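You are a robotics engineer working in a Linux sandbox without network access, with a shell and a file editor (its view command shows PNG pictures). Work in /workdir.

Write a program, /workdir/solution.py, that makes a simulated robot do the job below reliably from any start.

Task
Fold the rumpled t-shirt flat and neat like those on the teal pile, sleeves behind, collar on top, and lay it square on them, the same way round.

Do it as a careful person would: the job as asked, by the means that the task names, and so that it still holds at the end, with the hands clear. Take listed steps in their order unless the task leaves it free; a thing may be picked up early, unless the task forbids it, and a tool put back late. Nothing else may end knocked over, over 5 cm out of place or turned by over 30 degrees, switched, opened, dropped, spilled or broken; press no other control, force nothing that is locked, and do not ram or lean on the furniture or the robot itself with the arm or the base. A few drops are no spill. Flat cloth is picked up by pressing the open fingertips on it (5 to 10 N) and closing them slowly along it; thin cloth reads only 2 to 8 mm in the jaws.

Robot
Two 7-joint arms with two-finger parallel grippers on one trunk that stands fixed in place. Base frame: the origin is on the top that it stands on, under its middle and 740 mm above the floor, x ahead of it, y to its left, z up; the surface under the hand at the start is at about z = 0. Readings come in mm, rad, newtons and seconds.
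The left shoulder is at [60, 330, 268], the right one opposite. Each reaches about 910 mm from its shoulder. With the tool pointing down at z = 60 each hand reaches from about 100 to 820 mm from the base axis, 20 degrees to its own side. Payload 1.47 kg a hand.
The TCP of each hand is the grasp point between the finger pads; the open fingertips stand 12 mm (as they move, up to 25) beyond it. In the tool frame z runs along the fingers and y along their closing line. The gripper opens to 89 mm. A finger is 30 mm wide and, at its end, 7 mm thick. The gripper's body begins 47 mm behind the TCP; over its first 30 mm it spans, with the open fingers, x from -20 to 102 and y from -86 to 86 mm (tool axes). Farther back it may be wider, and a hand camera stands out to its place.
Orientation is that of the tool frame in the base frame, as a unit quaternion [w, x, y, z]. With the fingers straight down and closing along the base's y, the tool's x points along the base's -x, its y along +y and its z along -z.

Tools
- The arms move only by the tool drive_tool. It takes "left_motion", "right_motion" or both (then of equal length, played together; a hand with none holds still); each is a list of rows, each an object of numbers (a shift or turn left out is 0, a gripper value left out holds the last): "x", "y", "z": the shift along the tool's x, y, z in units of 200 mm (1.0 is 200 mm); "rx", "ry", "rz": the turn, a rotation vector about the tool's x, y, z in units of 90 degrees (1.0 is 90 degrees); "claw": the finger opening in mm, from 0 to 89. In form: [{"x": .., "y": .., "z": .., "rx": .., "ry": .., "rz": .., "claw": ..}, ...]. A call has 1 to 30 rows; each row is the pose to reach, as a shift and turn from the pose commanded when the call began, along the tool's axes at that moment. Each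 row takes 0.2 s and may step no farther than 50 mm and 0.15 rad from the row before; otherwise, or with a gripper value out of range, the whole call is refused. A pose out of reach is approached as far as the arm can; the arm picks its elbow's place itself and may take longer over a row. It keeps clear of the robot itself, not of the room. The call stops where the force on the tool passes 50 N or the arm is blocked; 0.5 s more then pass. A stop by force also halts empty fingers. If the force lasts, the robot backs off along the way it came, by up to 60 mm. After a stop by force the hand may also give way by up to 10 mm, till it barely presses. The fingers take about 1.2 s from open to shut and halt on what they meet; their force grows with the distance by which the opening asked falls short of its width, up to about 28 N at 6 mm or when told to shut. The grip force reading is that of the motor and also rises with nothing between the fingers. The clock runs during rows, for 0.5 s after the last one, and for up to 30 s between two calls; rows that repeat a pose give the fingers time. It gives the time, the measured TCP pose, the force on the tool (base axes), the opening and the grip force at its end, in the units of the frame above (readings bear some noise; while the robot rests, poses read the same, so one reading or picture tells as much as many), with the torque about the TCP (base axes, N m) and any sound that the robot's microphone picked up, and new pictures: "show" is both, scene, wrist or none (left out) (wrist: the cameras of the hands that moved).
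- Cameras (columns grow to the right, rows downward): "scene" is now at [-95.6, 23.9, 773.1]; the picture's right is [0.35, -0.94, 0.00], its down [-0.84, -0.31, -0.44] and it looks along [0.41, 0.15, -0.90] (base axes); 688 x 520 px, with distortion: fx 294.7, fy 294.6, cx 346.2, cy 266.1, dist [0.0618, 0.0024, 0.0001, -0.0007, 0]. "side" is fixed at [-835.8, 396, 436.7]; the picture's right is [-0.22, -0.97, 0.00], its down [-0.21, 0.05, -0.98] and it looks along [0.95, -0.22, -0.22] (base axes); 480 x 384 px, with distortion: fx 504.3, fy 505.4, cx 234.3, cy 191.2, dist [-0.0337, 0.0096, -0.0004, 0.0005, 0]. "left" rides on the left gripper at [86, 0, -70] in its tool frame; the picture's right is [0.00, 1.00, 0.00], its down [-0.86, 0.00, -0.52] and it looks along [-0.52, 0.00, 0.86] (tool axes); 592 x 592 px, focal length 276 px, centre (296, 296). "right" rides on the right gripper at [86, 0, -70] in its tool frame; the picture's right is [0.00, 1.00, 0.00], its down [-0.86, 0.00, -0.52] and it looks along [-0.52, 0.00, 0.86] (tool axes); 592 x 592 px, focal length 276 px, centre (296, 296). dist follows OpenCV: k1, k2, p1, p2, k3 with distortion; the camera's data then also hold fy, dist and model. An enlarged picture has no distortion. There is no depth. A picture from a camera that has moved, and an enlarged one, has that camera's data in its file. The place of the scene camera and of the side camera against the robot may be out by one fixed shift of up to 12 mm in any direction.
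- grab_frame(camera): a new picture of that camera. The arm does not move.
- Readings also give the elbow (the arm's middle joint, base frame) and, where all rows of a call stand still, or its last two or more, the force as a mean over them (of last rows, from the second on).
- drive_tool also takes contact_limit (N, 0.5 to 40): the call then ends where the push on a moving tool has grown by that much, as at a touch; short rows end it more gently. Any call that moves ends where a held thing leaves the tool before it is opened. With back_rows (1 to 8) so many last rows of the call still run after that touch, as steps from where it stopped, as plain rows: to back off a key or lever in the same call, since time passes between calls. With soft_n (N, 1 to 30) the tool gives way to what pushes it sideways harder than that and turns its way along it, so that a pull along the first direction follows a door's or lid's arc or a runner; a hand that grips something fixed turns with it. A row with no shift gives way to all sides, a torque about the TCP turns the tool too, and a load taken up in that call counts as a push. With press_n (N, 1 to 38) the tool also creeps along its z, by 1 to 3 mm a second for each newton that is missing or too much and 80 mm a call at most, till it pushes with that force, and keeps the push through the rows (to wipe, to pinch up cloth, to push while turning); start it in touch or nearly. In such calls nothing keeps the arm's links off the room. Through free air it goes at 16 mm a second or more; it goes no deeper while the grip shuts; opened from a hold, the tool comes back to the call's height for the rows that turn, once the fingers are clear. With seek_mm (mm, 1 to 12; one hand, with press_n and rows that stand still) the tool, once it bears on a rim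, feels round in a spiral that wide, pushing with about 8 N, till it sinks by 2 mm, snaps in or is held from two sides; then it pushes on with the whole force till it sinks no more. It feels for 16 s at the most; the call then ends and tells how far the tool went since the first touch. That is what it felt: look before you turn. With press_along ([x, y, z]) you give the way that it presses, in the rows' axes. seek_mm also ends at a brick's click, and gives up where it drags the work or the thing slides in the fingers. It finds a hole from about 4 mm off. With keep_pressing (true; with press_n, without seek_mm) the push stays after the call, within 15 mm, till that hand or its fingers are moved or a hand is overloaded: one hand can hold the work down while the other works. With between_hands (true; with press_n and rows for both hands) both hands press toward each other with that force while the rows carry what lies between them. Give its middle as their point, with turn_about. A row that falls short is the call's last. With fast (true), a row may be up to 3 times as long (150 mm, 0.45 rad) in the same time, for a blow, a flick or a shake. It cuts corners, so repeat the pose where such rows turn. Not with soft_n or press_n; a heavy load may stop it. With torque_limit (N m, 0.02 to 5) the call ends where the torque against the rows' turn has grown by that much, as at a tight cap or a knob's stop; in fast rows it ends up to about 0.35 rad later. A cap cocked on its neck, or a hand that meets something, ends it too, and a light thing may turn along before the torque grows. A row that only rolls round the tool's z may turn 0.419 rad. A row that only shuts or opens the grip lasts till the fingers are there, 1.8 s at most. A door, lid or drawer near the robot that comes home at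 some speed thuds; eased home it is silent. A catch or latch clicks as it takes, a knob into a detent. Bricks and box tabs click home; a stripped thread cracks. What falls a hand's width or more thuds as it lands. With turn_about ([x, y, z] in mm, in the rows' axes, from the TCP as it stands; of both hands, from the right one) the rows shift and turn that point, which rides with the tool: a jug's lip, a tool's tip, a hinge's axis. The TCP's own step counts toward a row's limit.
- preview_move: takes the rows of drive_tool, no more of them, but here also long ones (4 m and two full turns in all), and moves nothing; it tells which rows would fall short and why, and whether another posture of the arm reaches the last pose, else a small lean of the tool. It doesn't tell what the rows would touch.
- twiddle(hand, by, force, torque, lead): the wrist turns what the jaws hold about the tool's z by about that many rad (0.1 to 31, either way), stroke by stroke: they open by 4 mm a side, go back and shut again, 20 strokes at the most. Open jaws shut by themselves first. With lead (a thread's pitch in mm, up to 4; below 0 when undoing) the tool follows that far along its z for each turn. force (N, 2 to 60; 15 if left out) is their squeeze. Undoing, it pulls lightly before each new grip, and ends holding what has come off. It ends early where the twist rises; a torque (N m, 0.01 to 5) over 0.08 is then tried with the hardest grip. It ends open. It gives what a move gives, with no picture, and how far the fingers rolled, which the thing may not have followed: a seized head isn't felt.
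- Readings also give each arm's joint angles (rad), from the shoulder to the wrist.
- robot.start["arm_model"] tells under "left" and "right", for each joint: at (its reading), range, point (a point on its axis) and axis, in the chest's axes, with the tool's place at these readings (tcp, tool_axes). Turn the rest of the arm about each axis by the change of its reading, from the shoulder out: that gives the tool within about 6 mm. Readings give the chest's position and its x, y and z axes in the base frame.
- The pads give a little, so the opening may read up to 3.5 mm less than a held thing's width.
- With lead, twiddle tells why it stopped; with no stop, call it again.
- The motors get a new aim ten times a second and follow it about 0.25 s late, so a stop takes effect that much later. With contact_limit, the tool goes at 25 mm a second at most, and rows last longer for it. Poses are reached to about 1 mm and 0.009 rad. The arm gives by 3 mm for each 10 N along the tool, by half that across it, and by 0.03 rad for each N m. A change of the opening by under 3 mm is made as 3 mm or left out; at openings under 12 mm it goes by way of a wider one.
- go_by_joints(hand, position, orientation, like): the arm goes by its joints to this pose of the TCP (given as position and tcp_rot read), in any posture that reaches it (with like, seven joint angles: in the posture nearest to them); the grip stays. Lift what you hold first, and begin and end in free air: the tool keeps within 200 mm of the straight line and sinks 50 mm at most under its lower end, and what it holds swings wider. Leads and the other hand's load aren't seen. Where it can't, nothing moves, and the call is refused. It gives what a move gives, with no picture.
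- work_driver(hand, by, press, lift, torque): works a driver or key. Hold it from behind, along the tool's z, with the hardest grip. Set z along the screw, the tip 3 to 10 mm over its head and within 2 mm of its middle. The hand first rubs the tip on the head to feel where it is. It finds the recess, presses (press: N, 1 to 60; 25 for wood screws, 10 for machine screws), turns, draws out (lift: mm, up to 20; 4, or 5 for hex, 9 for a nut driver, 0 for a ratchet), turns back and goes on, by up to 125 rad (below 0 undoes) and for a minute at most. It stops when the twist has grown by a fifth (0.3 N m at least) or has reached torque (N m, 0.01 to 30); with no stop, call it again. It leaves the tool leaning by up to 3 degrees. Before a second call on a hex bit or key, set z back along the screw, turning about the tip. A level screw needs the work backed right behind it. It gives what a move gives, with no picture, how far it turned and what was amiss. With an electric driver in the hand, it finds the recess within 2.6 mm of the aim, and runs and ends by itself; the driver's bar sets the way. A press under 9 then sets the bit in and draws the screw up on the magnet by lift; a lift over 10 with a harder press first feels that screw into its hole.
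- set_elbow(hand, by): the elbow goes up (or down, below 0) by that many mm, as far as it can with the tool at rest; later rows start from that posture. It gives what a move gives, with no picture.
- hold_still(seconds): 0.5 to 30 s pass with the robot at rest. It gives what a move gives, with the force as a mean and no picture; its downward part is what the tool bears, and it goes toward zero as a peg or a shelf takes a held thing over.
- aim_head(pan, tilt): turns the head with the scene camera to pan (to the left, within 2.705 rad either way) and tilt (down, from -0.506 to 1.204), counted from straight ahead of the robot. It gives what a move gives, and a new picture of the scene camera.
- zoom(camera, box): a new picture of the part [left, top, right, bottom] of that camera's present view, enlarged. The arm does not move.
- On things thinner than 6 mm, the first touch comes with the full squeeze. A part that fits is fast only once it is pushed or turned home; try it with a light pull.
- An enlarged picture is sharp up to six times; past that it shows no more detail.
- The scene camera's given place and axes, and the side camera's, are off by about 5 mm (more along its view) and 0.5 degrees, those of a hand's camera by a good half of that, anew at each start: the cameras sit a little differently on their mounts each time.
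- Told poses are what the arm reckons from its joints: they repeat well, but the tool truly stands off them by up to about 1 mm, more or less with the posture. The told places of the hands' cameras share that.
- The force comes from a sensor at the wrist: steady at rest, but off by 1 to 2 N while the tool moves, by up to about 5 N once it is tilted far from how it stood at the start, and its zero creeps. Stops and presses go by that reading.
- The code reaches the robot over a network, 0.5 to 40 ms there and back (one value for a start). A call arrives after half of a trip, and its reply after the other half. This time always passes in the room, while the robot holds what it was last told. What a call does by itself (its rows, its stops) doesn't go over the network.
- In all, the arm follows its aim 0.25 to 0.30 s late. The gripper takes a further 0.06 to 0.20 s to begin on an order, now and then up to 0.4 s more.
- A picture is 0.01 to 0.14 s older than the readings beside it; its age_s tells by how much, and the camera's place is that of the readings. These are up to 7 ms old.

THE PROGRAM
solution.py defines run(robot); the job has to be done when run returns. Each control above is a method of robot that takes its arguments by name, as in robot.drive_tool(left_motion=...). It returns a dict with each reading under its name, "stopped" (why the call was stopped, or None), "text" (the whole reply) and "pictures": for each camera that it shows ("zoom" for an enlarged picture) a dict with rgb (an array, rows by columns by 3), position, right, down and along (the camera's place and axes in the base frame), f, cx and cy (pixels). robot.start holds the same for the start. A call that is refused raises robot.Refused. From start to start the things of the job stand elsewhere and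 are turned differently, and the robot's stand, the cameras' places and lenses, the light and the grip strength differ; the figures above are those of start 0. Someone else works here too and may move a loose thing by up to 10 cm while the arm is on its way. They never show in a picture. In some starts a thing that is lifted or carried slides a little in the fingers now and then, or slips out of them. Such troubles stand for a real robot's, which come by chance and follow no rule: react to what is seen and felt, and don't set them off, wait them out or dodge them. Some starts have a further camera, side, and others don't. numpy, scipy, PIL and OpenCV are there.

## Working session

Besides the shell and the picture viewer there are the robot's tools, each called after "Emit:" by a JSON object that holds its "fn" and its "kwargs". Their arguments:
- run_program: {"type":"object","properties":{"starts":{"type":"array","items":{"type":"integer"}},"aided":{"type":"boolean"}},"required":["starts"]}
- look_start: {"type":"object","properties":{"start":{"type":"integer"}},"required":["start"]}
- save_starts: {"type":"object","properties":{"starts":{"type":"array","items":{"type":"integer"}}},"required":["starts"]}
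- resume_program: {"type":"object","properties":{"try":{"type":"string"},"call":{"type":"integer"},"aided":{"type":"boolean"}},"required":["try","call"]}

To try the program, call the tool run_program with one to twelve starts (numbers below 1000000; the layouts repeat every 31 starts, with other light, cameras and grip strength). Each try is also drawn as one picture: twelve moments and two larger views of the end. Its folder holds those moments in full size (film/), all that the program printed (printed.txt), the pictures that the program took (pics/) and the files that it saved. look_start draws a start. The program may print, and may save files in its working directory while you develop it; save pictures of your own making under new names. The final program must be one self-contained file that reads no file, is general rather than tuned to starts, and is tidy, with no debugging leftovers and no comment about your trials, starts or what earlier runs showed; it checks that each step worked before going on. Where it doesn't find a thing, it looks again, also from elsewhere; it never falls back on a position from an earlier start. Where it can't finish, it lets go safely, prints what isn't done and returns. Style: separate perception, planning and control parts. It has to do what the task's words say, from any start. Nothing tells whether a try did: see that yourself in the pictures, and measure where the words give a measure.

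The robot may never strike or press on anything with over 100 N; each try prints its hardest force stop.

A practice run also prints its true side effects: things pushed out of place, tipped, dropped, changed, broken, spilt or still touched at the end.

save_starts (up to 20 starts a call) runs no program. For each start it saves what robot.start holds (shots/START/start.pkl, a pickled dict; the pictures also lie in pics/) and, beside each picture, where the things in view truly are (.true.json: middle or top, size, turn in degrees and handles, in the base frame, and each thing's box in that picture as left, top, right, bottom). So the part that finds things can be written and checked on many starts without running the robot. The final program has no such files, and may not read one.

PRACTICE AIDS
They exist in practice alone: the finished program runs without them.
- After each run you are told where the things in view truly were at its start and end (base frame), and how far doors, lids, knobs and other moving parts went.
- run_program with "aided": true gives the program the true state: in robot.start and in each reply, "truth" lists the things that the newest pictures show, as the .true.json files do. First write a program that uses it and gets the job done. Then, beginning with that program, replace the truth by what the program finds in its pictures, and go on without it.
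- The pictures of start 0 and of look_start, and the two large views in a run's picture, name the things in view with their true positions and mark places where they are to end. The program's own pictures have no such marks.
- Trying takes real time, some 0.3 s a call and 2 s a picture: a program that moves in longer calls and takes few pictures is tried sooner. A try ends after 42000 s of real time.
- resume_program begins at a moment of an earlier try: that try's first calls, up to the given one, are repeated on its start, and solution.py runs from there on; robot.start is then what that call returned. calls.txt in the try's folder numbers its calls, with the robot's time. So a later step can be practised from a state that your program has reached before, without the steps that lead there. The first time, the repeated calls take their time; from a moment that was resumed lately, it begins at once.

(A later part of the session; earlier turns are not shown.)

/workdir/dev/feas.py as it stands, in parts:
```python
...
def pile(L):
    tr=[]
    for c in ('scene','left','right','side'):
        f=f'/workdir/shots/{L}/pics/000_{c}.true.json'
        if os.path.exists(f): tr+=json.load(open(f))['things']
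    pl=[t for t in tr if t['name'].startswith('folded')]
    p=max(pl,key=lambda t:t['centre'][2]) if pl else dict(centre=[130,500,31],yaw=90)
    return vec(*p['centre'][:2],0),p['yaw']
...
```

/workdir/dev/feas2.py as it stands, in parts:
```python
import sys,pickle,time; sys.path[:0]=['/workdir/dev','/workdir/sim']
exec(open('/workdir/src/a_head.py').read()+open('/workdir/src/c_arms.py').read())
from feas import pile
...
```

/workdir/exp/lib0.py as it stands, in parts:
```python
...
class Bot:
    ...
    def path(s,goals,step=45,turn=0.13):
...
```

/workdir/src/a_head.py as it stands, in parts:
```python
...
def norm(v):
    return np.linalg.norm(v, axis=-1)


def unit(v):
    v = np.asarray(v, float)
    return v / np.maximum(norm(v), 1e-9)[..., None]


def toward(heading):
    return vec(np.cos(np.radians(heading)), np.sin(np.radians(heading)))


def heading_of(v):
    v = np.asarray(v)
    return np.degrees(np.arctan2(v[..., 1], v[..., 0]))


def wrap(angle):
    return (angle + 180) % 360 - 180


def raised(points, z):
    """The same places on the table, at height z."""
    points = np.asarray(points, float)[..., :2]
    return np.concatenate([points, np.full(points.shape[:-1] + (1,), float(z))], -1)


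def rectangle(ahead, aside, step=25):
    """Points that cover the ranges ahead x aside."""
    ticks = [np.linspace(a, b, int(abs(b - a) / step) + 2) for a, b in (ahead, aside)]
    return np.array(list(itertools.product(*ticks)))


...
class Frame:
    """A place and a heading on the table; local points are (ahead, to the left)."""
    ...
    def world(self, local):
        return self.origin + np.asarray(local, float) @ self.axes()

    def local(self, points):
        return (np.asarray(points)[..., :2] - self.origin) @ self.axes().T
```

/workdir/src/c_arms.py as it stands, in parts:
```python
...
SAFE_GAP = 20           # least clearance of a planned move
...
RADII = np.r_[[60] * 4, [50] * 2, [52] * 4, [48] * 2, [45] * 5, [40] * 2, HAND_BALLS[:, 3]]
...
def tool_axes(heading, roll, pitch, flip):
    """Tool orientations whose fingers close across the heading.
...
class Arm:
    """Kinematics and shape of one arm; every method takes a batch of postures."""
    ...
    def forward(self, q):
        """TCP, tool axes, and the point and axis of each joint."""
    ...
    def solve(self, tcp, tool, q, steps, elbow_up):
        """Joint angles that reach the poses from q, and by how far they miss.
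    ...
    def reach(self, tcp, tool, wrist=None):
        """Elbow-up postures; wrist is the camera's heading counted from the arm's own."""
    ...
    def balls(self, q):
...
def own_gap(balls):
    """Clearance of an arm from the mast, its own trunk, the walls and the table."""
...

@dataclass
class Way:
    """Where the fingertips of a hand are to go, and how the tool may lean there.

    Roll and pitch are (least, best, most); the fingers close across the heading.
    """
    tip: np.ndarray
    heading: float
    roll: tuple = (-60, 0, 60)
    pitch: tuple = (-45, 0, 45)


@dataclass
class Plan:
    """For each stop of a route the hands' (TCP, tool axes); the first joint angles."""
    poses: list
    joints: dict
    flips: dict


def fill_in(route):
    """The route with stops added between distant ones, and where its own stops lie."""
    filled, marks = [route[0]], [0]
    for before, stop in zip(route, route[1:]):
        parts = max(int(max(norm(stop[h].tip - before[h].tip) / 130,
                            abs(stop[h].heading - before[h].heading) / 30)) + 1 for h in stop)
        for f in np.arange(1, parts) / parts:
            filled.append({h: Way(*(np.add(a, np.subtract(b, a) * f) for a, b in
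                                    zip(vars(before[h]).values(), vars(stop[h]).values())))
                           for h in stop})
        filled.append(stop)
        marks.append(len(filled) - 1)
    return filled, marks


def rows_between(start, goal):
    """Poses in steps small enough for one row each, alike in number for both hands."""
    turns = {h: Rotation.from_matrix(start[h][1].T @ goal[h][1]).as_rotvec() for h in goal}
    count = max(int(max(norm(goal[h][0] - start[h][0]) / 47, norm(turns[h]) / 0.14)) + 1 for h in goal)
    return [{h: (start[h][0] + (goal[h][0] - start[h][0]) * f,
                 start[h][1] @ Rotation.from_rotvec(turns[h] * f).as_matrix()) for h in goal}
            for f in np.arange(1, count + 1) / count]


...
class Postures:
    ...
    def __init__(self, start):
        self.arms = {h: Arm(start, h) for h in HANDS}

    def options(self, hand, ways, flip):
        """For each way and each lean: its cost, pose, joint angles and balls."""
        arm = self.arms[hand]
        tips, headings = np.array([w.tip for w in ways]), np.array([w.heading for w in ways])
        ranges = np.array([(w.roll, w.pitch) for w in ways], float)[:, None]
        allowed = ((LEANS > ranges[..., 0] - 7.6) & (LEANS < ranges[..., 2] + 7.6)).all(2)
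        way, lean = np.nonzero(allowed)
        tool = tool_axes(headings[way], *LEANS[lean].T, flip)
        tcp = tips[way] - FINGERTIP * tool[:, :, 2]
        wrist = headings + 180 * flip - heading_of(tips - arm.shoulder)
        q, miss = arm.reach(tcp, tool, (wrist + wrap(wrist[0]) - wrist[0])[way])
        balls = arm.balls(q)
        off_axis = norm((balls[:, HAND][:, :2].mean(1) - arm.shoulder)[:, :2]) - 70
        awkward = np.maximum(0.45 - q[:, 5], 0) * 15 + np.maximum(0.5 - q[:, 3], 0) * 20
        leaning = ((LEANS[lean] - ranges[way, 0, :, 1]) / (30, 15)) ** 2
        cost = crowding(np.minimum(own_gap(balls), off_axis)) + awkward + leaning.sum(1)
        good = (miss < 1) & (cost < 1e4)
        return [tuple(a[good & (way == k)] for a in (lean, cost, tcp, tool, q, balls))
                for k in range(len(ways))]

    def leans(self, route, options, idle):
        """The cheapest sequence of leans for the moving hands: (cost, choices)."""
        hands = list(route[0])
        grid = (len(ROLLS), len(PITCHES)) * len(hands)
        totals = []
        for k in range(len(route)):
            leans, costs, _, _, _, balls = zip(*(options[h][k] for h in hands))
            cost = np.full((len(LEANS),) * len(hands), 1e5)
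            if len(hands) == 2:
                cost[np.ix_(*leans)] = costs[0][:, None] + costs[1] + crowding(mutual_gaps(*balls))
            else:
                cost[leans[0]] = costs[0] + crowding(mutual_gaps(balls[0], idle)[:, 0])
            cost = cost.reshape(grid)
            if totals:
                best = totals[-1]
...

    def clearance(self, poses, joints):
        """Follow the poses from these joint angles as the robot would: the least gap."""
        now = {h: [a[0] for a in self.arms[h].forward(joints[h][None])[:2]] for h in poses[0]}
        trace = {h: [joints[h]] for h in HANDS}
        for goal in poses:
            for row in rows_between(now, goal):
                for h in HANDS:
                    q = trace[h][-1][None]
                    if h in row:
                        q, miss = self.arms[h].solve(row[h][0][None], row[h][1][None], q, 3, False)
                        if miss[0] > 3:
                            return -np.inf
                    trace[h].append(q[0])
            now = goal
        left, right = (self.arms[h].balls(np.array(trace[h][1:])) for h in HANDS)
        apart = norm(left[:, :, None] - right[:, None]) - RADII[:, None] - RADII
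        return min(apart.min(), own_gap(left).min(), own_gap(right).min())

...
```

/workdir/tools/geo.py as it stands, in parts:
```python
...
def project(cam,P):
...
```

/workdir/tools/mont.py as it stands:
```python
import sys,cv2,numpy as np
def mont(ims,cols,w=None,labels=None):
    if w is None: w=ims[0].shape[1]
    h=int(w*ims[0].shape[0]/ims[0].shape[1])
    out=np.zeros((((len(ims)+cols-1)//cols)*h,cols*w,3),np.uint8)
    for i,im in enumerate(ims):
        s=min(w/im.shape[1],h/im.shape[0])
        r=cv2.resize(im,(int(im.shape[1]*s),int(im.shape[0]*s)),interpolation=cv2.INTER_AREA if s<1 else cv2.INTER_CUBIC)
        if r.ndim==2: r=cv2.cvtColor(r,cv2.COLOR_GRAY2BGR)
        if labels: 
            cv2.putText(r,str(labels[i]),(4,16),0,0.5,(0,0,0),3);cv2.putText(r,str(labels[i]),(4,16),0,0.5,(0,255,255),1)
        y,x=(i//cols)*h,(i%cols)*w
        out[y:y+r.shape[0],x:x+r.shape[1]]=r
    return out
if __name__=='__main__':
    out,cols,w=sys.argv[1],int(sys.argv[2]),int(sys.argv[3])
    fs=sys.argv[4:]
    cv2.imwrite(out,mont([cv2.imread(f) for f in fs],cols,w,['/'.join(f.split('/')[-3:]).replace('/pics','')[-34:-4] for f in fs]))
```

View /workdir/view/a.png

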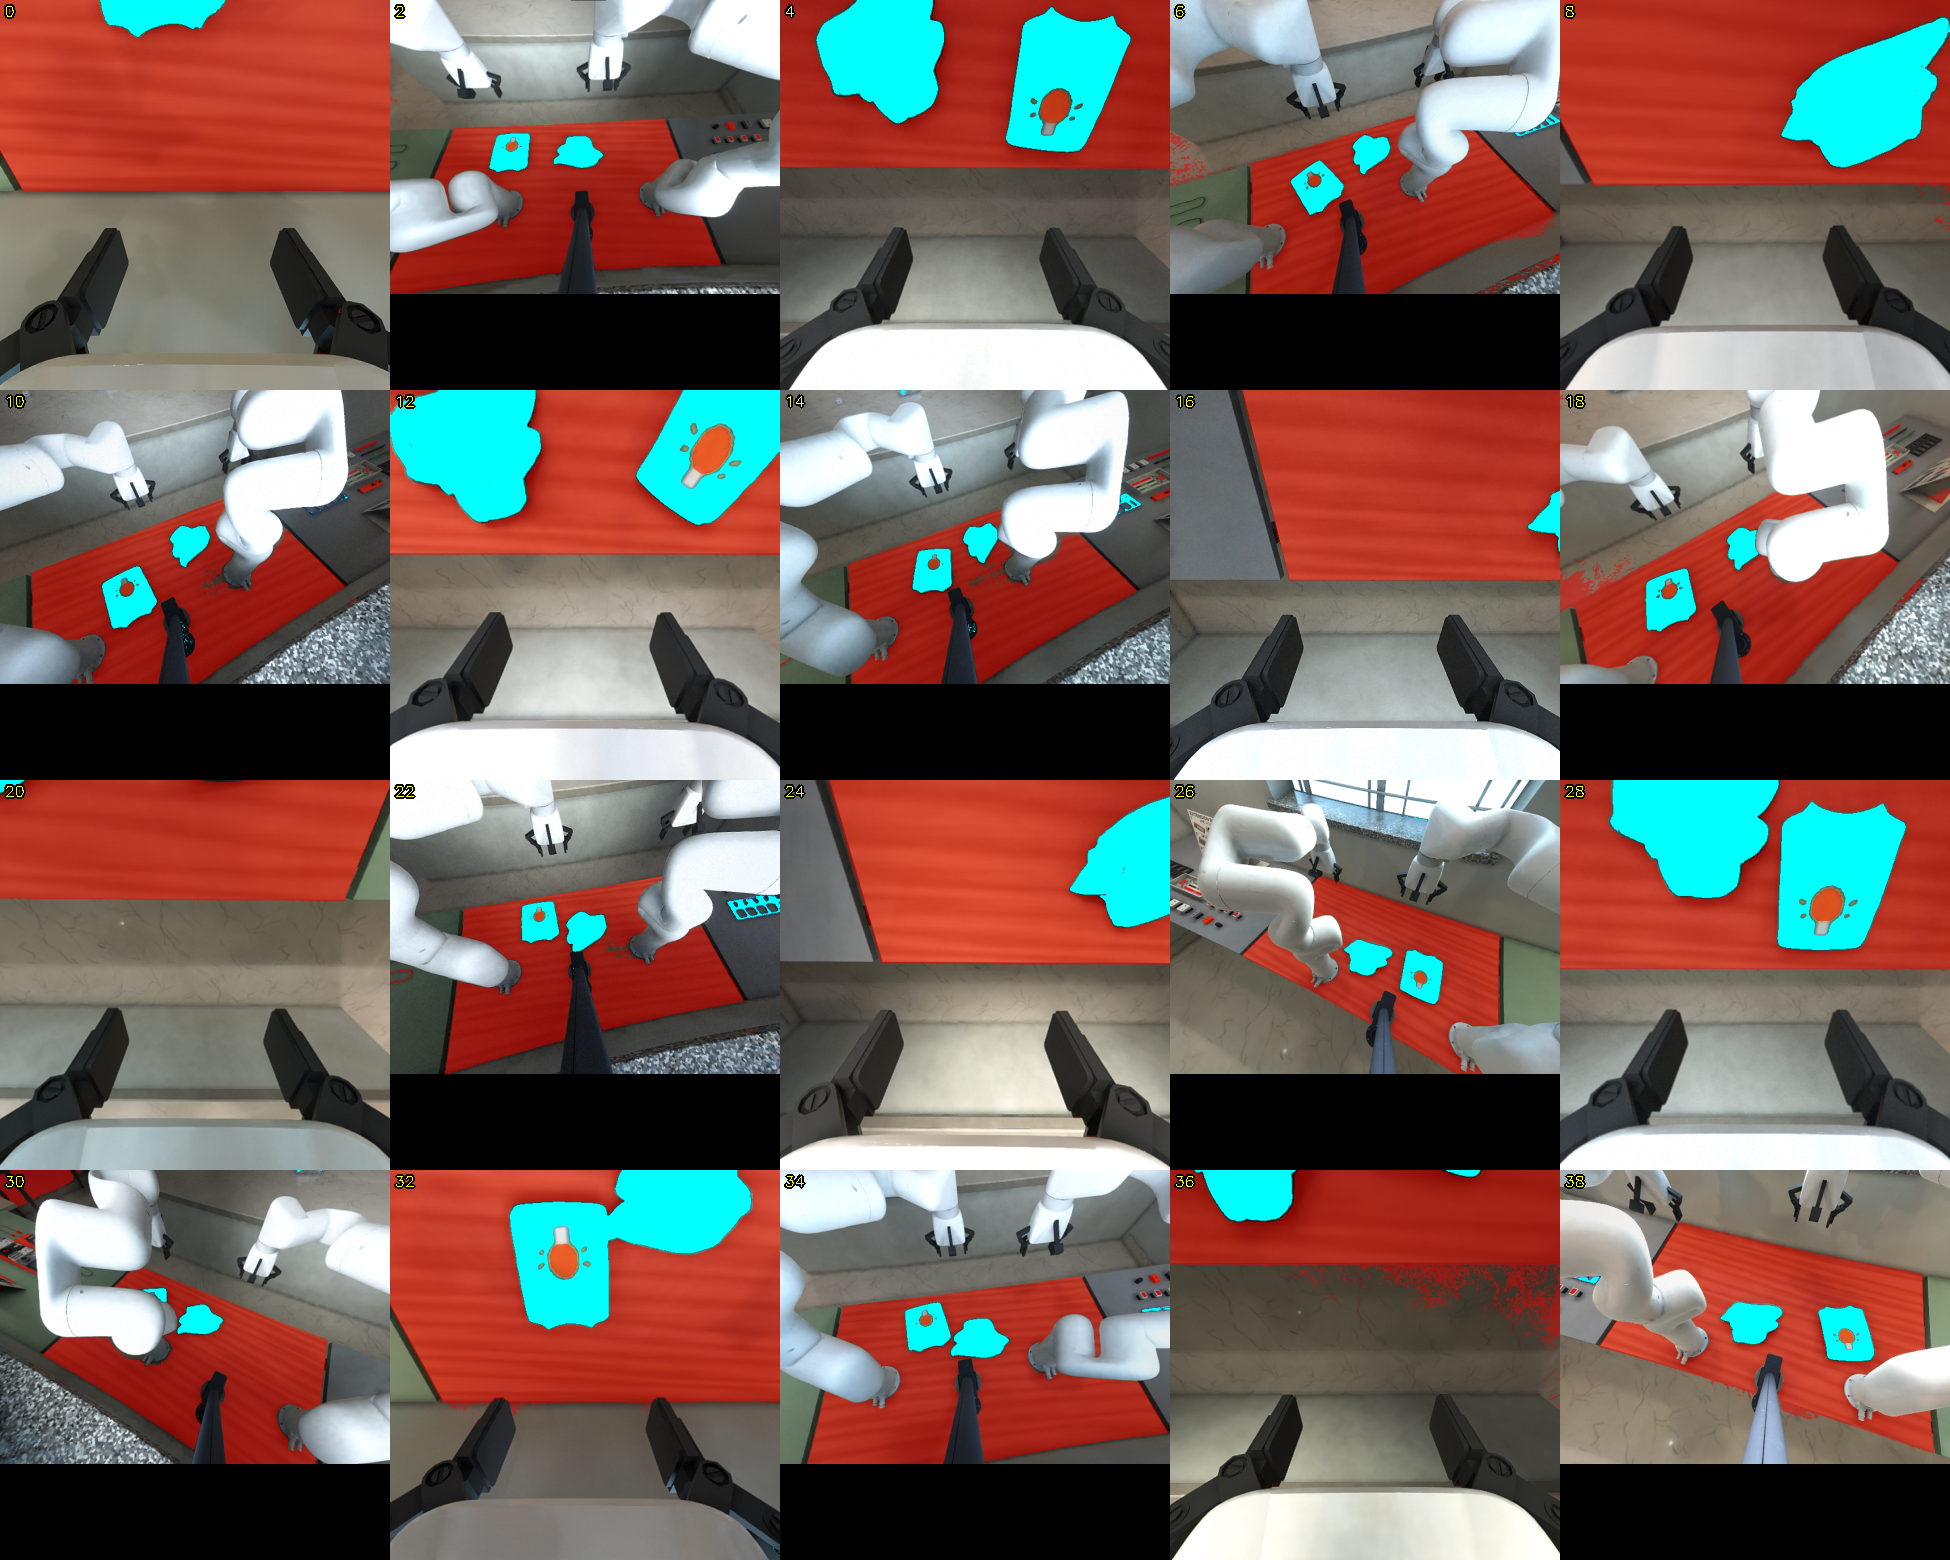

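```bash
cd /workdir; cat shots/32/pics/000_left.true.json | head -60; python - <<'E'
import pickle,cv2,numpy as np,sys,json
sys.path.insert(0,'tools')
from mont import mont
from geo import project
ims=[]
for s,c in ((4,'left'),(28,'left'),(32,'right'),(12,'left'),(35,'left'),(1,'right'),(3,'left'),(7,'right')):
    st=pickle.load(open(f'shots/{s}/start.pkl','rb')); cam=st['pictures'][c]
    t=[x for x in json.load(open(f'shots/{s}/pics/000_{c}.true.json'))['things'] if x['name'].startswith('folded')]
    if not t: continue
    p=max(t,key=lambda x:x['centre'][2]); a=np.radians(p['yaw']+90); u=np.array([np.cos(a),np.sin(a)]); v=np.array([-u[1],u[0]])
    U,Vv=np.meshgrid(np.arange(160,-160,-.667),np.arange(160,-160,-.667),indexing='ij')
    P=np.dstack([p['centre'][0]+U*u[0]+Vv*v[0],p['centre'][1]+U*u[1]+Vv*v[1],U*0+41])
    uv=project(cam,P).astype(np.float32)-.5
    im=cv2.remap(cam['rgb'],uv[...,0],uv[...,1],1)[...,::-1].copy()
    for k in range(-150,151,50):
        i=int((160-k)*1.5); im[i]=im[i]//2+100; im[:,i]=im[:,i]//2+100
    ims.append(im)
cv2.imwrite('view/a.png',mont(ims,4,480,[str(i) for i in range(len(ims))]))
E
```

```text
{"time_s": 0.0, "things": [{"name": "teal t-shirt", "centre": [169.0, -30.0, 26.0], "corners": [[240.0, 59.0, 8.0], [78.0, 43.0, 5.0], [82.0, -81.0, 31.0], [230.0, -145.0, 2.0]], "top_z": 73.0, "own_corners": [[183.0, -43.0, 1.0], [172.0, 23.0, 1.0], [165.0, 64.0, 5.0], [204.0, -122.0, 1.0]], "lies_open": 0.24, "neck": [210.0, 77.0, 1.0], "box": [0, 0, 147, 35]}, {"name": "folded teal t-shirt", "centre": [290.0, -231.0, 31.0], "size": [189.0, 229.0, 21.0], "yaw": -88.0, "tilt": 0, "foot_top_z": [21.0, 42.0]}, {"name": "folded teal t-shirt", "centre": [289.0, -239.0, 10.0], "size": [189.0, 229.0, 21.0], "yaw": -91.0, "tilt": 0, "foot_top_z":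 [-2.0, 22.0]}]}
```

View /workdir/view/a.png

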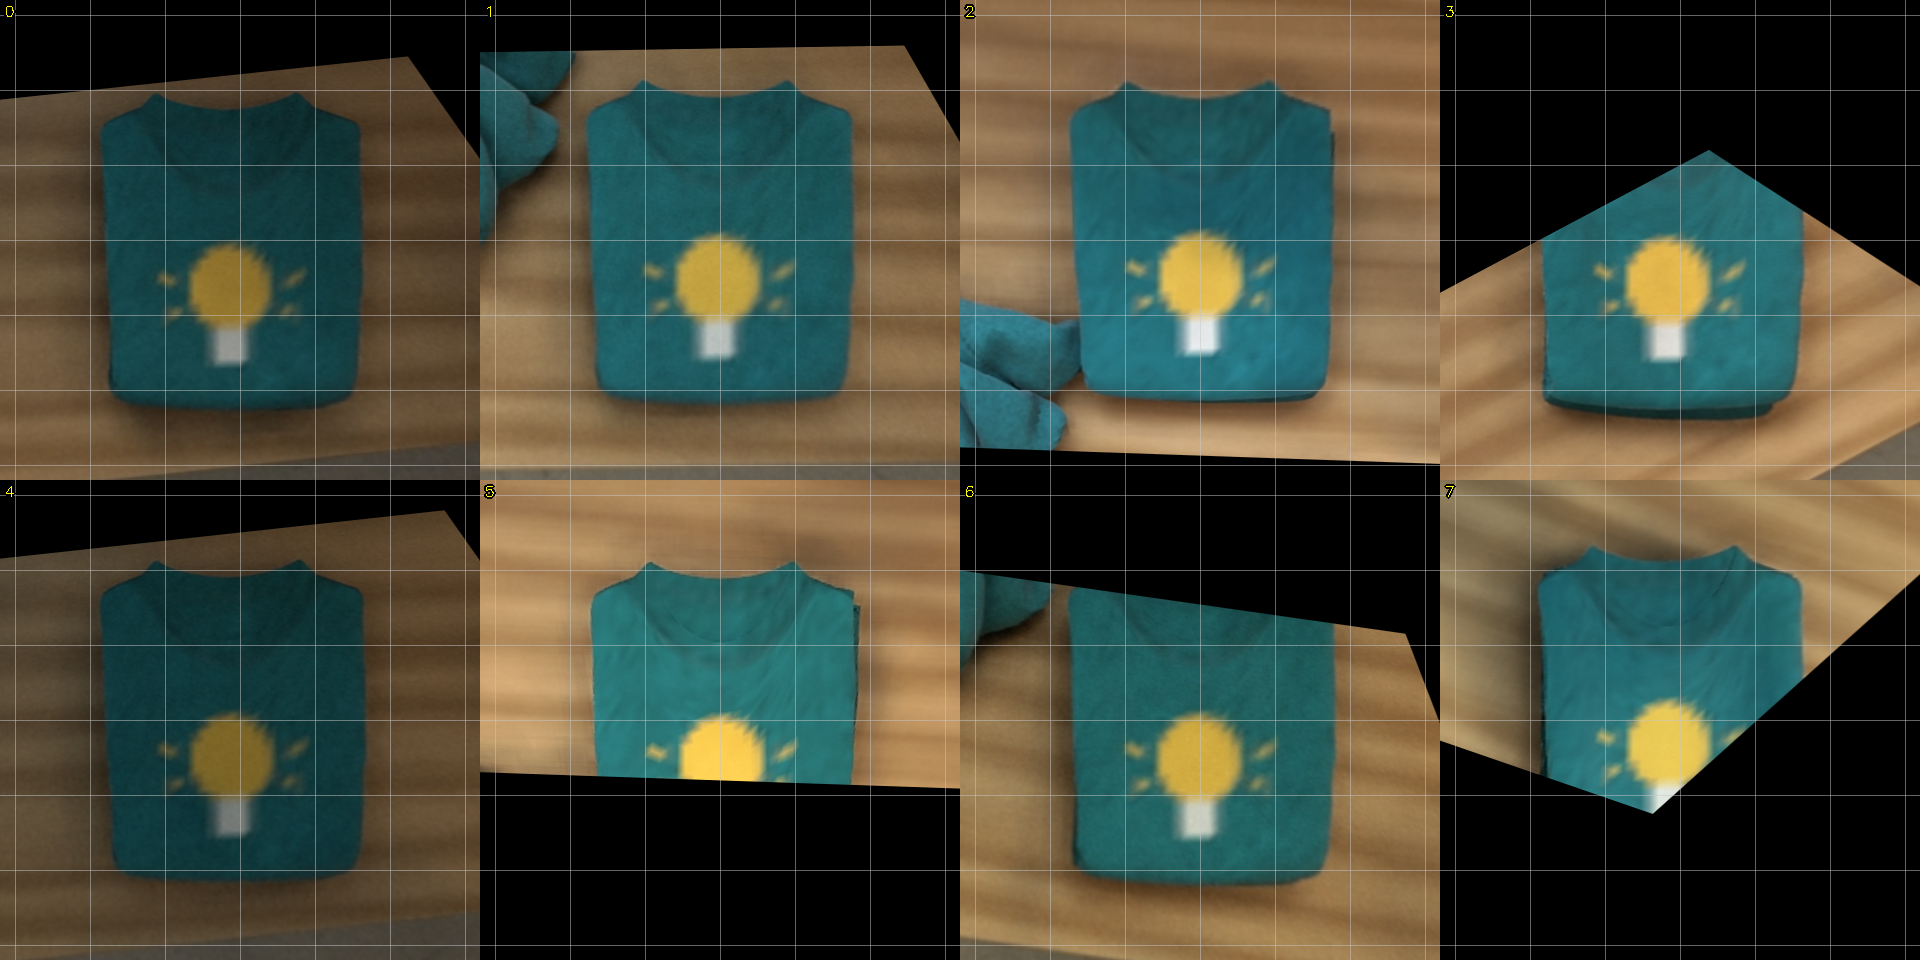

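```bash
cd /workdir; cat > src/b_sight.py <<'E'
# ===================================================================== the garment

# A folded shirt's own frame has its origin in the middle, and the collar ahead.
PACK_LENGTH, PACK_WIDTH = 222, 186
PILE_TOP = 42
PILE_OUTLINE = [(95, 0), (98, 28), (105, 48), (95, 59), (84, 87), (-97, 82), (-108, 68), (-110, 0)]
PILE_PRINT = vec(-35, 0)

# The open shirt's frame has its origin in the middle of the collar's edge.
NECK_OUTLINE = [(0, 0), (3, 30), (11, 52), (0, 64), (-27, 140)]
NECK_TO_PRINT = 133
BODY_WIDTH, BODY_LENGTH, SLEEVE_SPAN = 325, 412, 526
SHOULDER_SPAN = 250


# ====================================================================== perception

CELL = 2                # size of a cell in the maps of the table
MAP_CORNER = vec(-100, -900)
GRID = MAP_CORNER + CELL * np.moveaxis(np.indices((400, 900)), 0, -1)
NUDGES = np.array(list(itertools.product((0, -1, 1), (0, -1, 1), (0, -0.6, 0.6))))


def pixels(picture, points):
    """Where points of the base frame show in a picture."""
    rays = points - picture["position"]
    depth = np.maximum(rays @ picture["along"], 1)
    return np.stack([picture["f"] * (rays @ picture[axis]) / depth + picture[centre] - 0.5
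                     for axis, centre in (("right", "cx"), ("down", "cy"))], -1)


def sample(layer, points):
    """The values of a map at places on the table."""
    cells = np.round((np.asarray(points) - MAP_CORNER) / CELL).astype(int)
    return layer[tuple(np.clip(cells[..., i], 0, layer.shape[i] - 1) for i in (0, 1))]


def hull_mask(points):
    """The cells within the convex hull of the points."""
    cells = np.round((points - MAP_CORNER) / CELL).astype(np.int32)[:, ::-1].copy()
    return cv2.fillConvexPoly(np.zeros(GRID.shape[:2], np.uint8), cv2.convexHull(cells), 1) > 0


def depth_inside(mask):
    """How far each cell lies inside the mask."""
    return CELL * cv2.distanceTransform(mask.astype(np.uint8), cv2.DIST_L2, 5)


def blobs(mask, least_area):
    """The connected parts of a mask, largest first."""
    count, labels, stats, _ = cv2.connectedComponentsWithStats(mask.astype(np.uint8))
    areas = stats[:, cv2.CC_STAT_AREA]
    return [labels == i for i in sorted(range(1, count), key=lambda i: -areas[i]) if areas[i] >= least_area]


def sort_colours(rgb):
    """Masks of the cloth, the wooden top and the print on the cloth."""
    smooth = cv2.GaussianBlur(np.ascontiguousarray(rgb), (0, 0), 0.7).astype(np.float32)
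    chroma = smooth / (smooth.sum(2, keepdims=True) + 12)
    r, g, b = chroma.transpose(2, 0, 1)
    teal = (np.minimum(g, 1.15 * b) - r > 0.11) & (g > 0.72 * b)
    teal = ndimage.binary_dilation(ndimage.binary_opening(teal), iterations=2, mask=g > r + 0.02)
    wood = (r - b > 0.13) & (r - g > 0.03)
    wood_chroma = np.median(chroma[wood], 0) if wood.any() else np.zeros(3)
    ink = np.zeros_like(teal)
    for hole in blobs(ndimage.binary_fill_holes(teal) & ~teal, 1):
        if np.mean(wood[hole] & (norm(chroma[hole] - wood_chroma) < 0.05)) < 0.4:
            ink |= hole
    return teal | ink, wood & ~ink, ink & (r > g - 0.02)


def pile_points(pile, margin):
    half = vec(PACK_LENGTH, PACK_WIDTH) / 2 + margin
    return pile.world(rectangle((-half[0], half[0]), (-half[1], half[1]), 10))


class View:
    """What pictures show on a level plane, as maps; a known pile is blanked out."""

    def __init__(self, pictures, height, pile=None):
        self.cloth, self.wood, self.ink = (np.zeros(GRID.shape[:2], bool) for _ in range(3))
        for picture in pictures:
            places = pixels(picture, raised(GRID, height)).astype(np.float32)
            cloth, wood, ink = (cv2.remap(mask.astype(np.float32), places, None, cv2.INTER_LINEAR) > 0.5
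                                for mask in sort_colours(picture["rgb"]))
            if pile is not None:
                eye, foot = np.array(picture["position"]), pile_points(pile, 10)
                top = eye[:2] + (foot - eye[:2]) * (eye[2] - height) / (eye[2] - PILE_TOP)
                cloth &= ~hull_mask(np.r_[foot, top])
            self.cloth |= cloth
            self.wood |= wood
            self.ink |= ink & cloth
        self.cloth &= ~self.wood

    def prints(self):
        """The middles of the prints in view."""
        return [GRID[blob].mean(0) for blob in blobs(self.ink, 900 / CELL ** 2)]

    def bare(self, points):
        """Whether the wood shows at places that ought to be covered."""
        return len(points) > 0 and sample(self.wood, points).mean() > 0.04


class Outline:
    """The edge of cloth regions, as far as it stands against the wood."""

    def __init__(self, regions, wood):
        points, normals, bearings = [], [], []
        for region in regions:
            contour = max(cv2.findContours(region.astype(np.uint8), cv2.RETR_EXTERNAL,
                                           cv2.CHAIN_APPROX_NONE)[0], key=len)
            edge = ndimage.gaussian_filter1d(MAP_CORNER + CELL * contour[:, 0, ::-1], 1, 0, mode="wrap")
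            near, far = (unit(np.roll(edge, k, 0) - np.roll(edge, -k, 0)) @ [[0, 1], [-1, 0]] for k in (3, 22))
            outward = 1 if sample(region, edge + 5 * near).mean() < 0.5 else -1
            points.append(edge + outward * near * CELL / 2)
            normals.append(outward * near)
            bearings.append(heading_of(outward * far))
        self.points, self.normals, self.bearings = map(np.concatenate, (points, normals, bearings))
        self.seen = sample(depth_inside(~wood), self.points) < 14

    def seeds(self):
        """Frames all along the edge, heading outward."""
        return np.c_[self.points, self.bearings][::2]

    def fit(self, half_shape, seeds):
        """The frame in which a symmetric shape lies best on the edge, and its misfit."""
        corners = np.array(half_shape, float)
        sides = [(np.linspace(a, b, int(norm(b - a) / 7) + 2)[1:], unit(b - a) @ [[0, -1], [1, 0]])
                 for a, b in zip(corners, corners[1:])]
        shape = np.concatenate([np.c_[run, np.tile(normal, (len(run), 1))] for run, normal in sides])
        shape = np.r_[shape, shape * (1, -1, 1, -1)]
        spots, normals = shape[:, 0] + 1j * shape[:, 1], shape[:, 2] + 1j * shape[:, 3]
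        tree = cKDTree(np.c_[self.points, 10 * self.normals])

        def misfit(poses):
            turn = np.exp(1j * np.radians(poses[..., 2:]))
            at, facing = poses[..., :1] + 1j * poses[..., 1:2] + turn * spots, 10 * turn * normals
            apart = tree.query(np.stack([at.real, at.imag, facing.real, facing.imag], -1),
                               distance_upper_bound=20)[0]
            return np.minimum(apart, 20).mean(-1)

        poses = seeds[np.argsort(misfit(seeds))[:10]]
        for step in (6, 6, 4, 4, 2, 2, 1, 1, 0.5):
            tries = poses[:, None] + step * NUDGES
            poses = tries[np.arange(len(poses)), misfit(tries).argmin(1)]
        best = poses[misfit(poses).argmin()]
        return Frame(best[:2], wrap(best[2])), misfit(best)

    def nearest(self, place):
        return self.points[norm(self.points - place).argmin()]


def find_table(view):
    """The cells of the wooden top."""
    parts = blobs(ndimage.binary_opening(view.wood, iterations=4), 1)
    return hull_mask(GRID[parts[0]]) if parts else None


def find_pile(pictures, height=PILE_TOP - 5):
    """The frame of the pile's top shirt, told by its print and its outline, or None."""
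    view = View(pictures, height)
    regions, found = blobs(view.cloth, 8000 / CELL ** 2), []
    for middle in view.prints() if regions else []:
        seeds = np.array([(*(middle - PILE_PRINT[0] * toward(h)), h) for h in range(0, 360, 6)])
        frame, misfit = Outline(regions, view.wood).fit(PILE_OUTLINE, seeds)
        if misfit < 11 and norm(frame.local(middle) - PILE_PRINT) < 20:
            found.append((misfit, frame))
    return min(found, key=lambda f: f[0])[1] if found else None


class Shirt:
    """The loose shirt as it lies on the table."""

    def __init__(self, view, region):
        self.view, self.region, self.cells = view, region, GRID[region]
        self.outline = Outline([region], view.wood)
        self.middle = (self.cells.min(0) + self.cells.max(0)) / 2
        self.core = GRID[depth_inside(region) > 20]

    @classmethod
    def find(cls, pictures, table, pile):
        view = View(pictures, 4, pile)
        regions = [r for r in blobs(view.cloth, 4000 / CELL ** 2) if table[r].mean() > 0.3]
        return cls(view, regions[0]) if regions else None

    def inward(self, point, depth):
        """A place so far inside the edge point, and the heading in which that sticks out."""
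        out = unit(point - self.cells[norm(self.cells - point) < 45].mean(0))
        return point - depth * out, heading_of(out)

    def tips(self):
        """The parts that stick out, the most pointed first."""
        edge = self.outline.points[self.outline.seen]
        bulk = cKDTree(self.cells[::4]).query_ball_point(edge, 45, return_length=True)
        scores, tips = bulk * 4 * CELL ** 2 / 20 - norm(edge - self.cells.mean(0)), []
        for point in edge[np.argsort(scores)]:
            if all(norm(point - other) > 70 for other in tips):
                tips.append(point)
        return tips[:6]

    def ends(self):
        """The two places on the edge that lie farthest apart."""
        edge = self.outline.points[::2]
        apart = norm(edge[:, None] - edge)
        return edge[list(np.unravel_index(apart.argmax(), apart.shape))]

    def neck(self):
        """The frame at the collar, and its misfit."""
        return self.outline.fit(NECK_OUTLINE, self.outline.seeds())

    def shoulders(self, neck):
        """Where to pinch the shoulders: to the left of the collar, and to the right."""
        ahead = np.interp(SHOULDER_SPAN / 2, *np.array(NECK_OUTLINE).T[::-1])
        edges = [self.outline.nearest(neck.world((ahead, side * SHOULDER_SPAN / 2))) for side in (1, -1)]
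        return np.array(edges) - 14 * toward(neck.heading)

    def front_up(self, neck, within=50):
        return any(norm(neck.local(middle) + (NECK_TO_PRINT, 0)) < within for middle in self.view.prints())

    def hem(self):
        """Where to pinch the two corners of the hem, and the misfit of its shape."""
        fits = [(*self.outline.fit([(0, 0), (0, half), (-70, half)], self.outline.seeds()), half)
                for half in BODY_WIDTH / 2 * vec(0.86, 0.93, 1)]
        frame, misfit, half = min(fits, key=lambda f: f[1])
        edge, places = frame.local(self.outline.points), []
        for side in (1, -1):
            off = norm(edge - (0, side * half))
            near = edge[off < max(45, off.min() + 1)]
            places.append(frame.world(near[(near @ (1, side)).argmax()] - (15, side * 21)))
        return np.array(places), misfit

    def halved(self, neck):
        """The frame of the pack if the shirt lies front up and neatly halved, else None."""
        edge = neck.local(self.outline.points)
        fold = edge[(np.abs(edge[:, 1]) < 130) & (edge[:, 0] < -100)]
        if not self.front_up(neck, 20) or len(fold) < 50:
            return None
        slope, back = np.polyfit(fold[:, 1], fold[:, 0], 1)
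        length = NECK_OUTLINE[2][0] - back
        rough = np.percentile(np.abs(fold[:, 0] - back - slope * fold[:, 1]), 95)
        if abs(length - PACK_LENGTH) > 16 or abs(slope) > 0.09 or rough > 9:
            return None
        return Frame(neck.world((back + length / 2, 0)), neck.heading)


def stack_faults(pictures, pile):
    """What is wrong with the shirt that lies on the pile, in words."""
    view = View(pictures, PILE_TOP + 10)
    regions = [r for r in blobs(view.cloth, 8000 / CELL ** 2) if sample(r, pile.origin)]
    if not regions:
        return ["it is not to be seen"]
    faults = []
    if (np.abs(pile.local(GRID[regions[0]])).max(0) > vec(PACK_LENGTH, PACK_WIDTH) / 2 + 18).any():
        faults.append("it sticks out over the pile")
    if not any(norm(pile.local(middle) - PILE_PRINT) < 20 for middle in view.prints()):
        faults.append("its front is not on top in the middle")
    return faults


E
python - <<'E'
import re
s=open('/workdir/src/c_arms.py').read()
a=s.index('@dataclass\nclass Way:'); b=s.index('def rows_between')
s=s[:a]+'''@dataclass
class Stop:
    """A place for the fingertips: of one hand, or of both with the left one gap ahead.

    The fingers close across the heading.  Roll and pitch are (least, best, most).
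    """
    centre: np.ndarray
    heading: float
    gap: float = 0
    roll: tuple = (-60, 0, 60)
    pitch: tuple = (-45, 0, 45)

    def tip(self, hand):
        return self.centre + np.r_[toward(self.heading), 0] * SIDE[hand] * self.gap / 2


@dataclass
class Plan:
    """For each stop of a route the hands' (TCP, tool axes) on the way there.

    With them go the joint angles at both ends, and the side of each hand's camera.
    """
    legs: list
    first: dict
    last: dict
    flips: dict


def fill_in(route, hands):
    """The route with stops added between distant ones, and where its own stops lie."""
    filled, marks = [route[0]], [0]
    for before, stop in zip(route, route[1:]):
        longest = max(norm(stop.tip(h) - before.tip(h)) for h in hands)
        parts = int(max(longest / 130, abs(stop.heading - before.heading) / 30)) + 1
        for f in np.arange(1, parts + 1) / parts:
            filled.append(Stop(*(np.add(a, np.subtract(b, a) * f)
                                 for a, b in zip(vars(before).values(), vars(stop).values()))))
        marks.append(len(filled) - 1)
    return filled, marks


'''+s[b:]
s=s.replace('''def rows_between(start, goal):
    """Poses in steps small enough for one row each, alike in number for both hands."""''','''def rows_between(start, goal, stride=47):
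    """Poses in steps small enough for one row each, alike in number for both hands."""''').replace("/ 47, norm(turns[h]) / 0.14)","/ stride, norm(turns[h]) / 0.14)")
s=s.replace('''    def options(self, hand, ways, flip):
        """For each way and each lean: its cost, pose, joint angles and balls."""''','''    def options(self, hand, route, flip):
        """For each stop and each lean: its cost, pose, joint angles and balls."""''')
s=s.replace("np.array([w.tip for w in ways]), np.array([w.heading for w in ways])","np.array([s.tip(hand) for s in route]), np.array([s.heading for s in route])").replace("[(w.roll, w.pitch) for w in ways]","[(s.roll, s.pitch) for s in route]").replace("range(len(ways))","range(len(route))")
s=re.sub(r'\bway\b(?=[,\] ])(?! there)','stop',s)
s=s.replace('''    def leans(self, route, options, idle):''','''    def leans(self, options, idle):''').replace("        hands = list(route[0])\n        grid","        hands = list(options)\n        grid").replace("for k in range(len(route)):\n            leans, costs","for k in range(len(options[hands[0]])):\n            leans, costs")
a=s.index('    def clearance(self')
s=s[:a]+'''    def least_gap(self, traces):
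        """The least clearance while the arms pass through these postures together."""
        left, right = (self.arms[h].balls(np.array(traces[h])) for h in HANDS)
        apart = norm(left[:, :, None] - right[:, None]) - RADII[:, None] - RADII
        return min(apart.min(), own_gap(left).min(), own_gap(right).min())

    def track(self, poses, joints):
        """Follow the poses as the robot would: the last joint angles, or None if it can't."""
        now = {h: [a[0] for a in self.arms[h].forward(joints[h][None])[:2]] for h in poses[0]}
        traces = {h: [joints[h]] for h in HANDS}
        for goal in poses:
            for row in rows_between(now, goal):
                for h in HANDS:
                    q = traces[h][-1][None]
                    if h in row:
                        q, miss = self.arms[h].solve(row[h][0][None], row[h][1][None], q, 3, False)
                        if miss[0] > 3:
                            return None
                    traces[h].append(q[0])
            now = goal
        clear = self.least_gap({h: traces[h][1:] for h in HANDS}) >= SAFE_GAP - 5
        return {h: traces[h][-1] for h in HANDS} if clear else None

    def plan(self, route, hands, joints, flips=None):
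        """A checked plan for a route, or None.

        With flips the hands go on from the given joint angles with their grip as it is.
        Without, they may start in any posture, and joints only tells of an idle arm.
        """
        route, marks = fill_in(route, hands)
        idle = self.arms[OTHER[hands[0]]].balls(joints[OTHER[hands[0]]][None])
        options = {(h, flip): self.options(h, route, flip)
                   for h in hands for flip in ([flips[h]] if flips else (0, 1))}
        options = {key: value for key, value in options.items() if all(len(o[0]) for o in value)}
        found = []
        for keys in itertools.product(*([key for key in options if key[0] == h] for h in hands)):
            cost, chosen = self.leans({key[0]: options[key] for key in keys}, idle)
            if chosen:
                found.append((cost, keys, chosen))
        for _, keys, chosen in sorted(found, key=lambda f: f[0]):
            picks = [{key[0]: [a[options[key][k][0] == leans[key[0]]][0] for a in options[key][k][2:5]]
                      for key in keys} for k, leans in enumerate(chosen)]
            poses = [{h: tuple(pick[h][:2]) for h in hands} for pick in picks]
            first = joints if flips else {**joints, **{h: picks[0][h][2] for h in hands}}
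            last = self.track(poses, first)
            if last:
                return Plan([poses[a + 1:b + 1] for a, b in zip([-1] + marks, marks)], first, last, dict(keys))
        return None

    def swings(self, start, goal):
        """Swings (hand, joint angles) that take the empty hands clear to the goal, or None."""
        postures = {h: (start[h], self.rest[h], goal[h]) for h in HANDS}
        need = min(SAFE_GAP - 5, self.least_gap({h: [start[h]] for h in HANDS}) - 5)
        queue, seen = [((0, 0), [])], {(0, 0)}
        for state, done in queue:
            if state == (2, 2):
                return [(h, b) for h, a, b in done if np.abs(b - a).max() > 0.02]
            for target, i in itertools.product((2, 1), (0, 1)):
                hand, after = HANDS[i], state[:i] + (target,) + state[i + 1:]
                a, b = postures[hand][state[i]], postures[hand][target]
                traces = {hand: np.linspace(a, b, 16), OTHER[hand]: [postures[OTHER[hand]][state[1 - i]]]}
                heights = self.arms[hand].forward(traces[hand])[0][:, 2]
                low = heights.min() < min(130, heights[0] - 5, heights[-1] - 5)
                if after not in seen and not low and self.least_gap(traces) >= need:
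                    seen.add(after)
                    queue.append((after, done + [(hand, a, b)]))
        return None


'''
s=s.replace('''        self.arms = {h: Arm(start, h) for h in HANDS}
''','''        self.arms = {h: Arm(start, h) for h in HANDS}
        self.rest = {h: self.arms[h].reach(vec(380, 400 * SIDE[h], 410)[None],
                                           tool_axes(0, 0, 0, 0)[None])[0][0] for h in HANDS}
''')
open('/workdir/src/c_arms.py','w').write(s)
E
sed -n '/def options/,/def leans/p' src/c_arms.py; python -c "
import pickle; st=pickle.load(open('/workdir/shots/0/start.pkl','rb')); print(st['arm_model']['left']['range'])"
```

```text
    def options(self, hand, route, flip):
        """For each stop and each lean: its cost, pose, joint angles and balls."""
        arm = self.arms[hand]
        tips, headings = np.array([s.tip(hand) for s in route]), np.array([s.heading for s in route])
        ranges = np.array([(s.roll, s.pitch) for s in route], float)[:, None]
        allowed = ((LEANS > ranges[..., 0] - 7.6) & (LEANS < ranges[..., 2] + 7.6)).all(2)
        stop, lean = np.nonzero(allowed)
        tool = tool_axes(headings[stop], *LEANS[lean].T, flip)
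        tcp = tips[stop] - FINGERTIP * tool[:, :, 2]
        wrist = headings + 180 * flip - heading_of(tips - arm.shoulder)
        q, miss = arm.reach(tcp, tool, (wrist + wrap(wrist[0]) - wrist[0])[stop])
        balls = arm.balls(q)
        off_axis = norm((balls[:, HAND][:, :2].mean(1) - arm.shoulder)[:, :2]) - 70
        awkward = np.maximum(0.45 - q[:, 5], 0) * 15 + np.maximum(0.5 - q[:, 3], 0) * 20
        leaning = ((LEANS[lean] - ranges[stop, 0, :, 1]) / (30, 15)) ** 2
        cost = crowding(np.minimum(own_gap(balls), off_axis)) + awkward + leaning.sum(1)
        good = (miss < 1) & (cost < 1e4)
        return [tuple(a[good & (stop == k)] for a in (lean, cost, tcp, tool, q, balls))
                for k in range(len(route))]

    def leans(self, options, idle):
[[-3.05433, 3.05433], [-2.02458, 2.05949], [-3.05433, 3.05433], [-0.05236, 3.15905], [-3.05433, 3.05433], [-1.65806, 3.10669], [-3.05433, 3.05433]]
```

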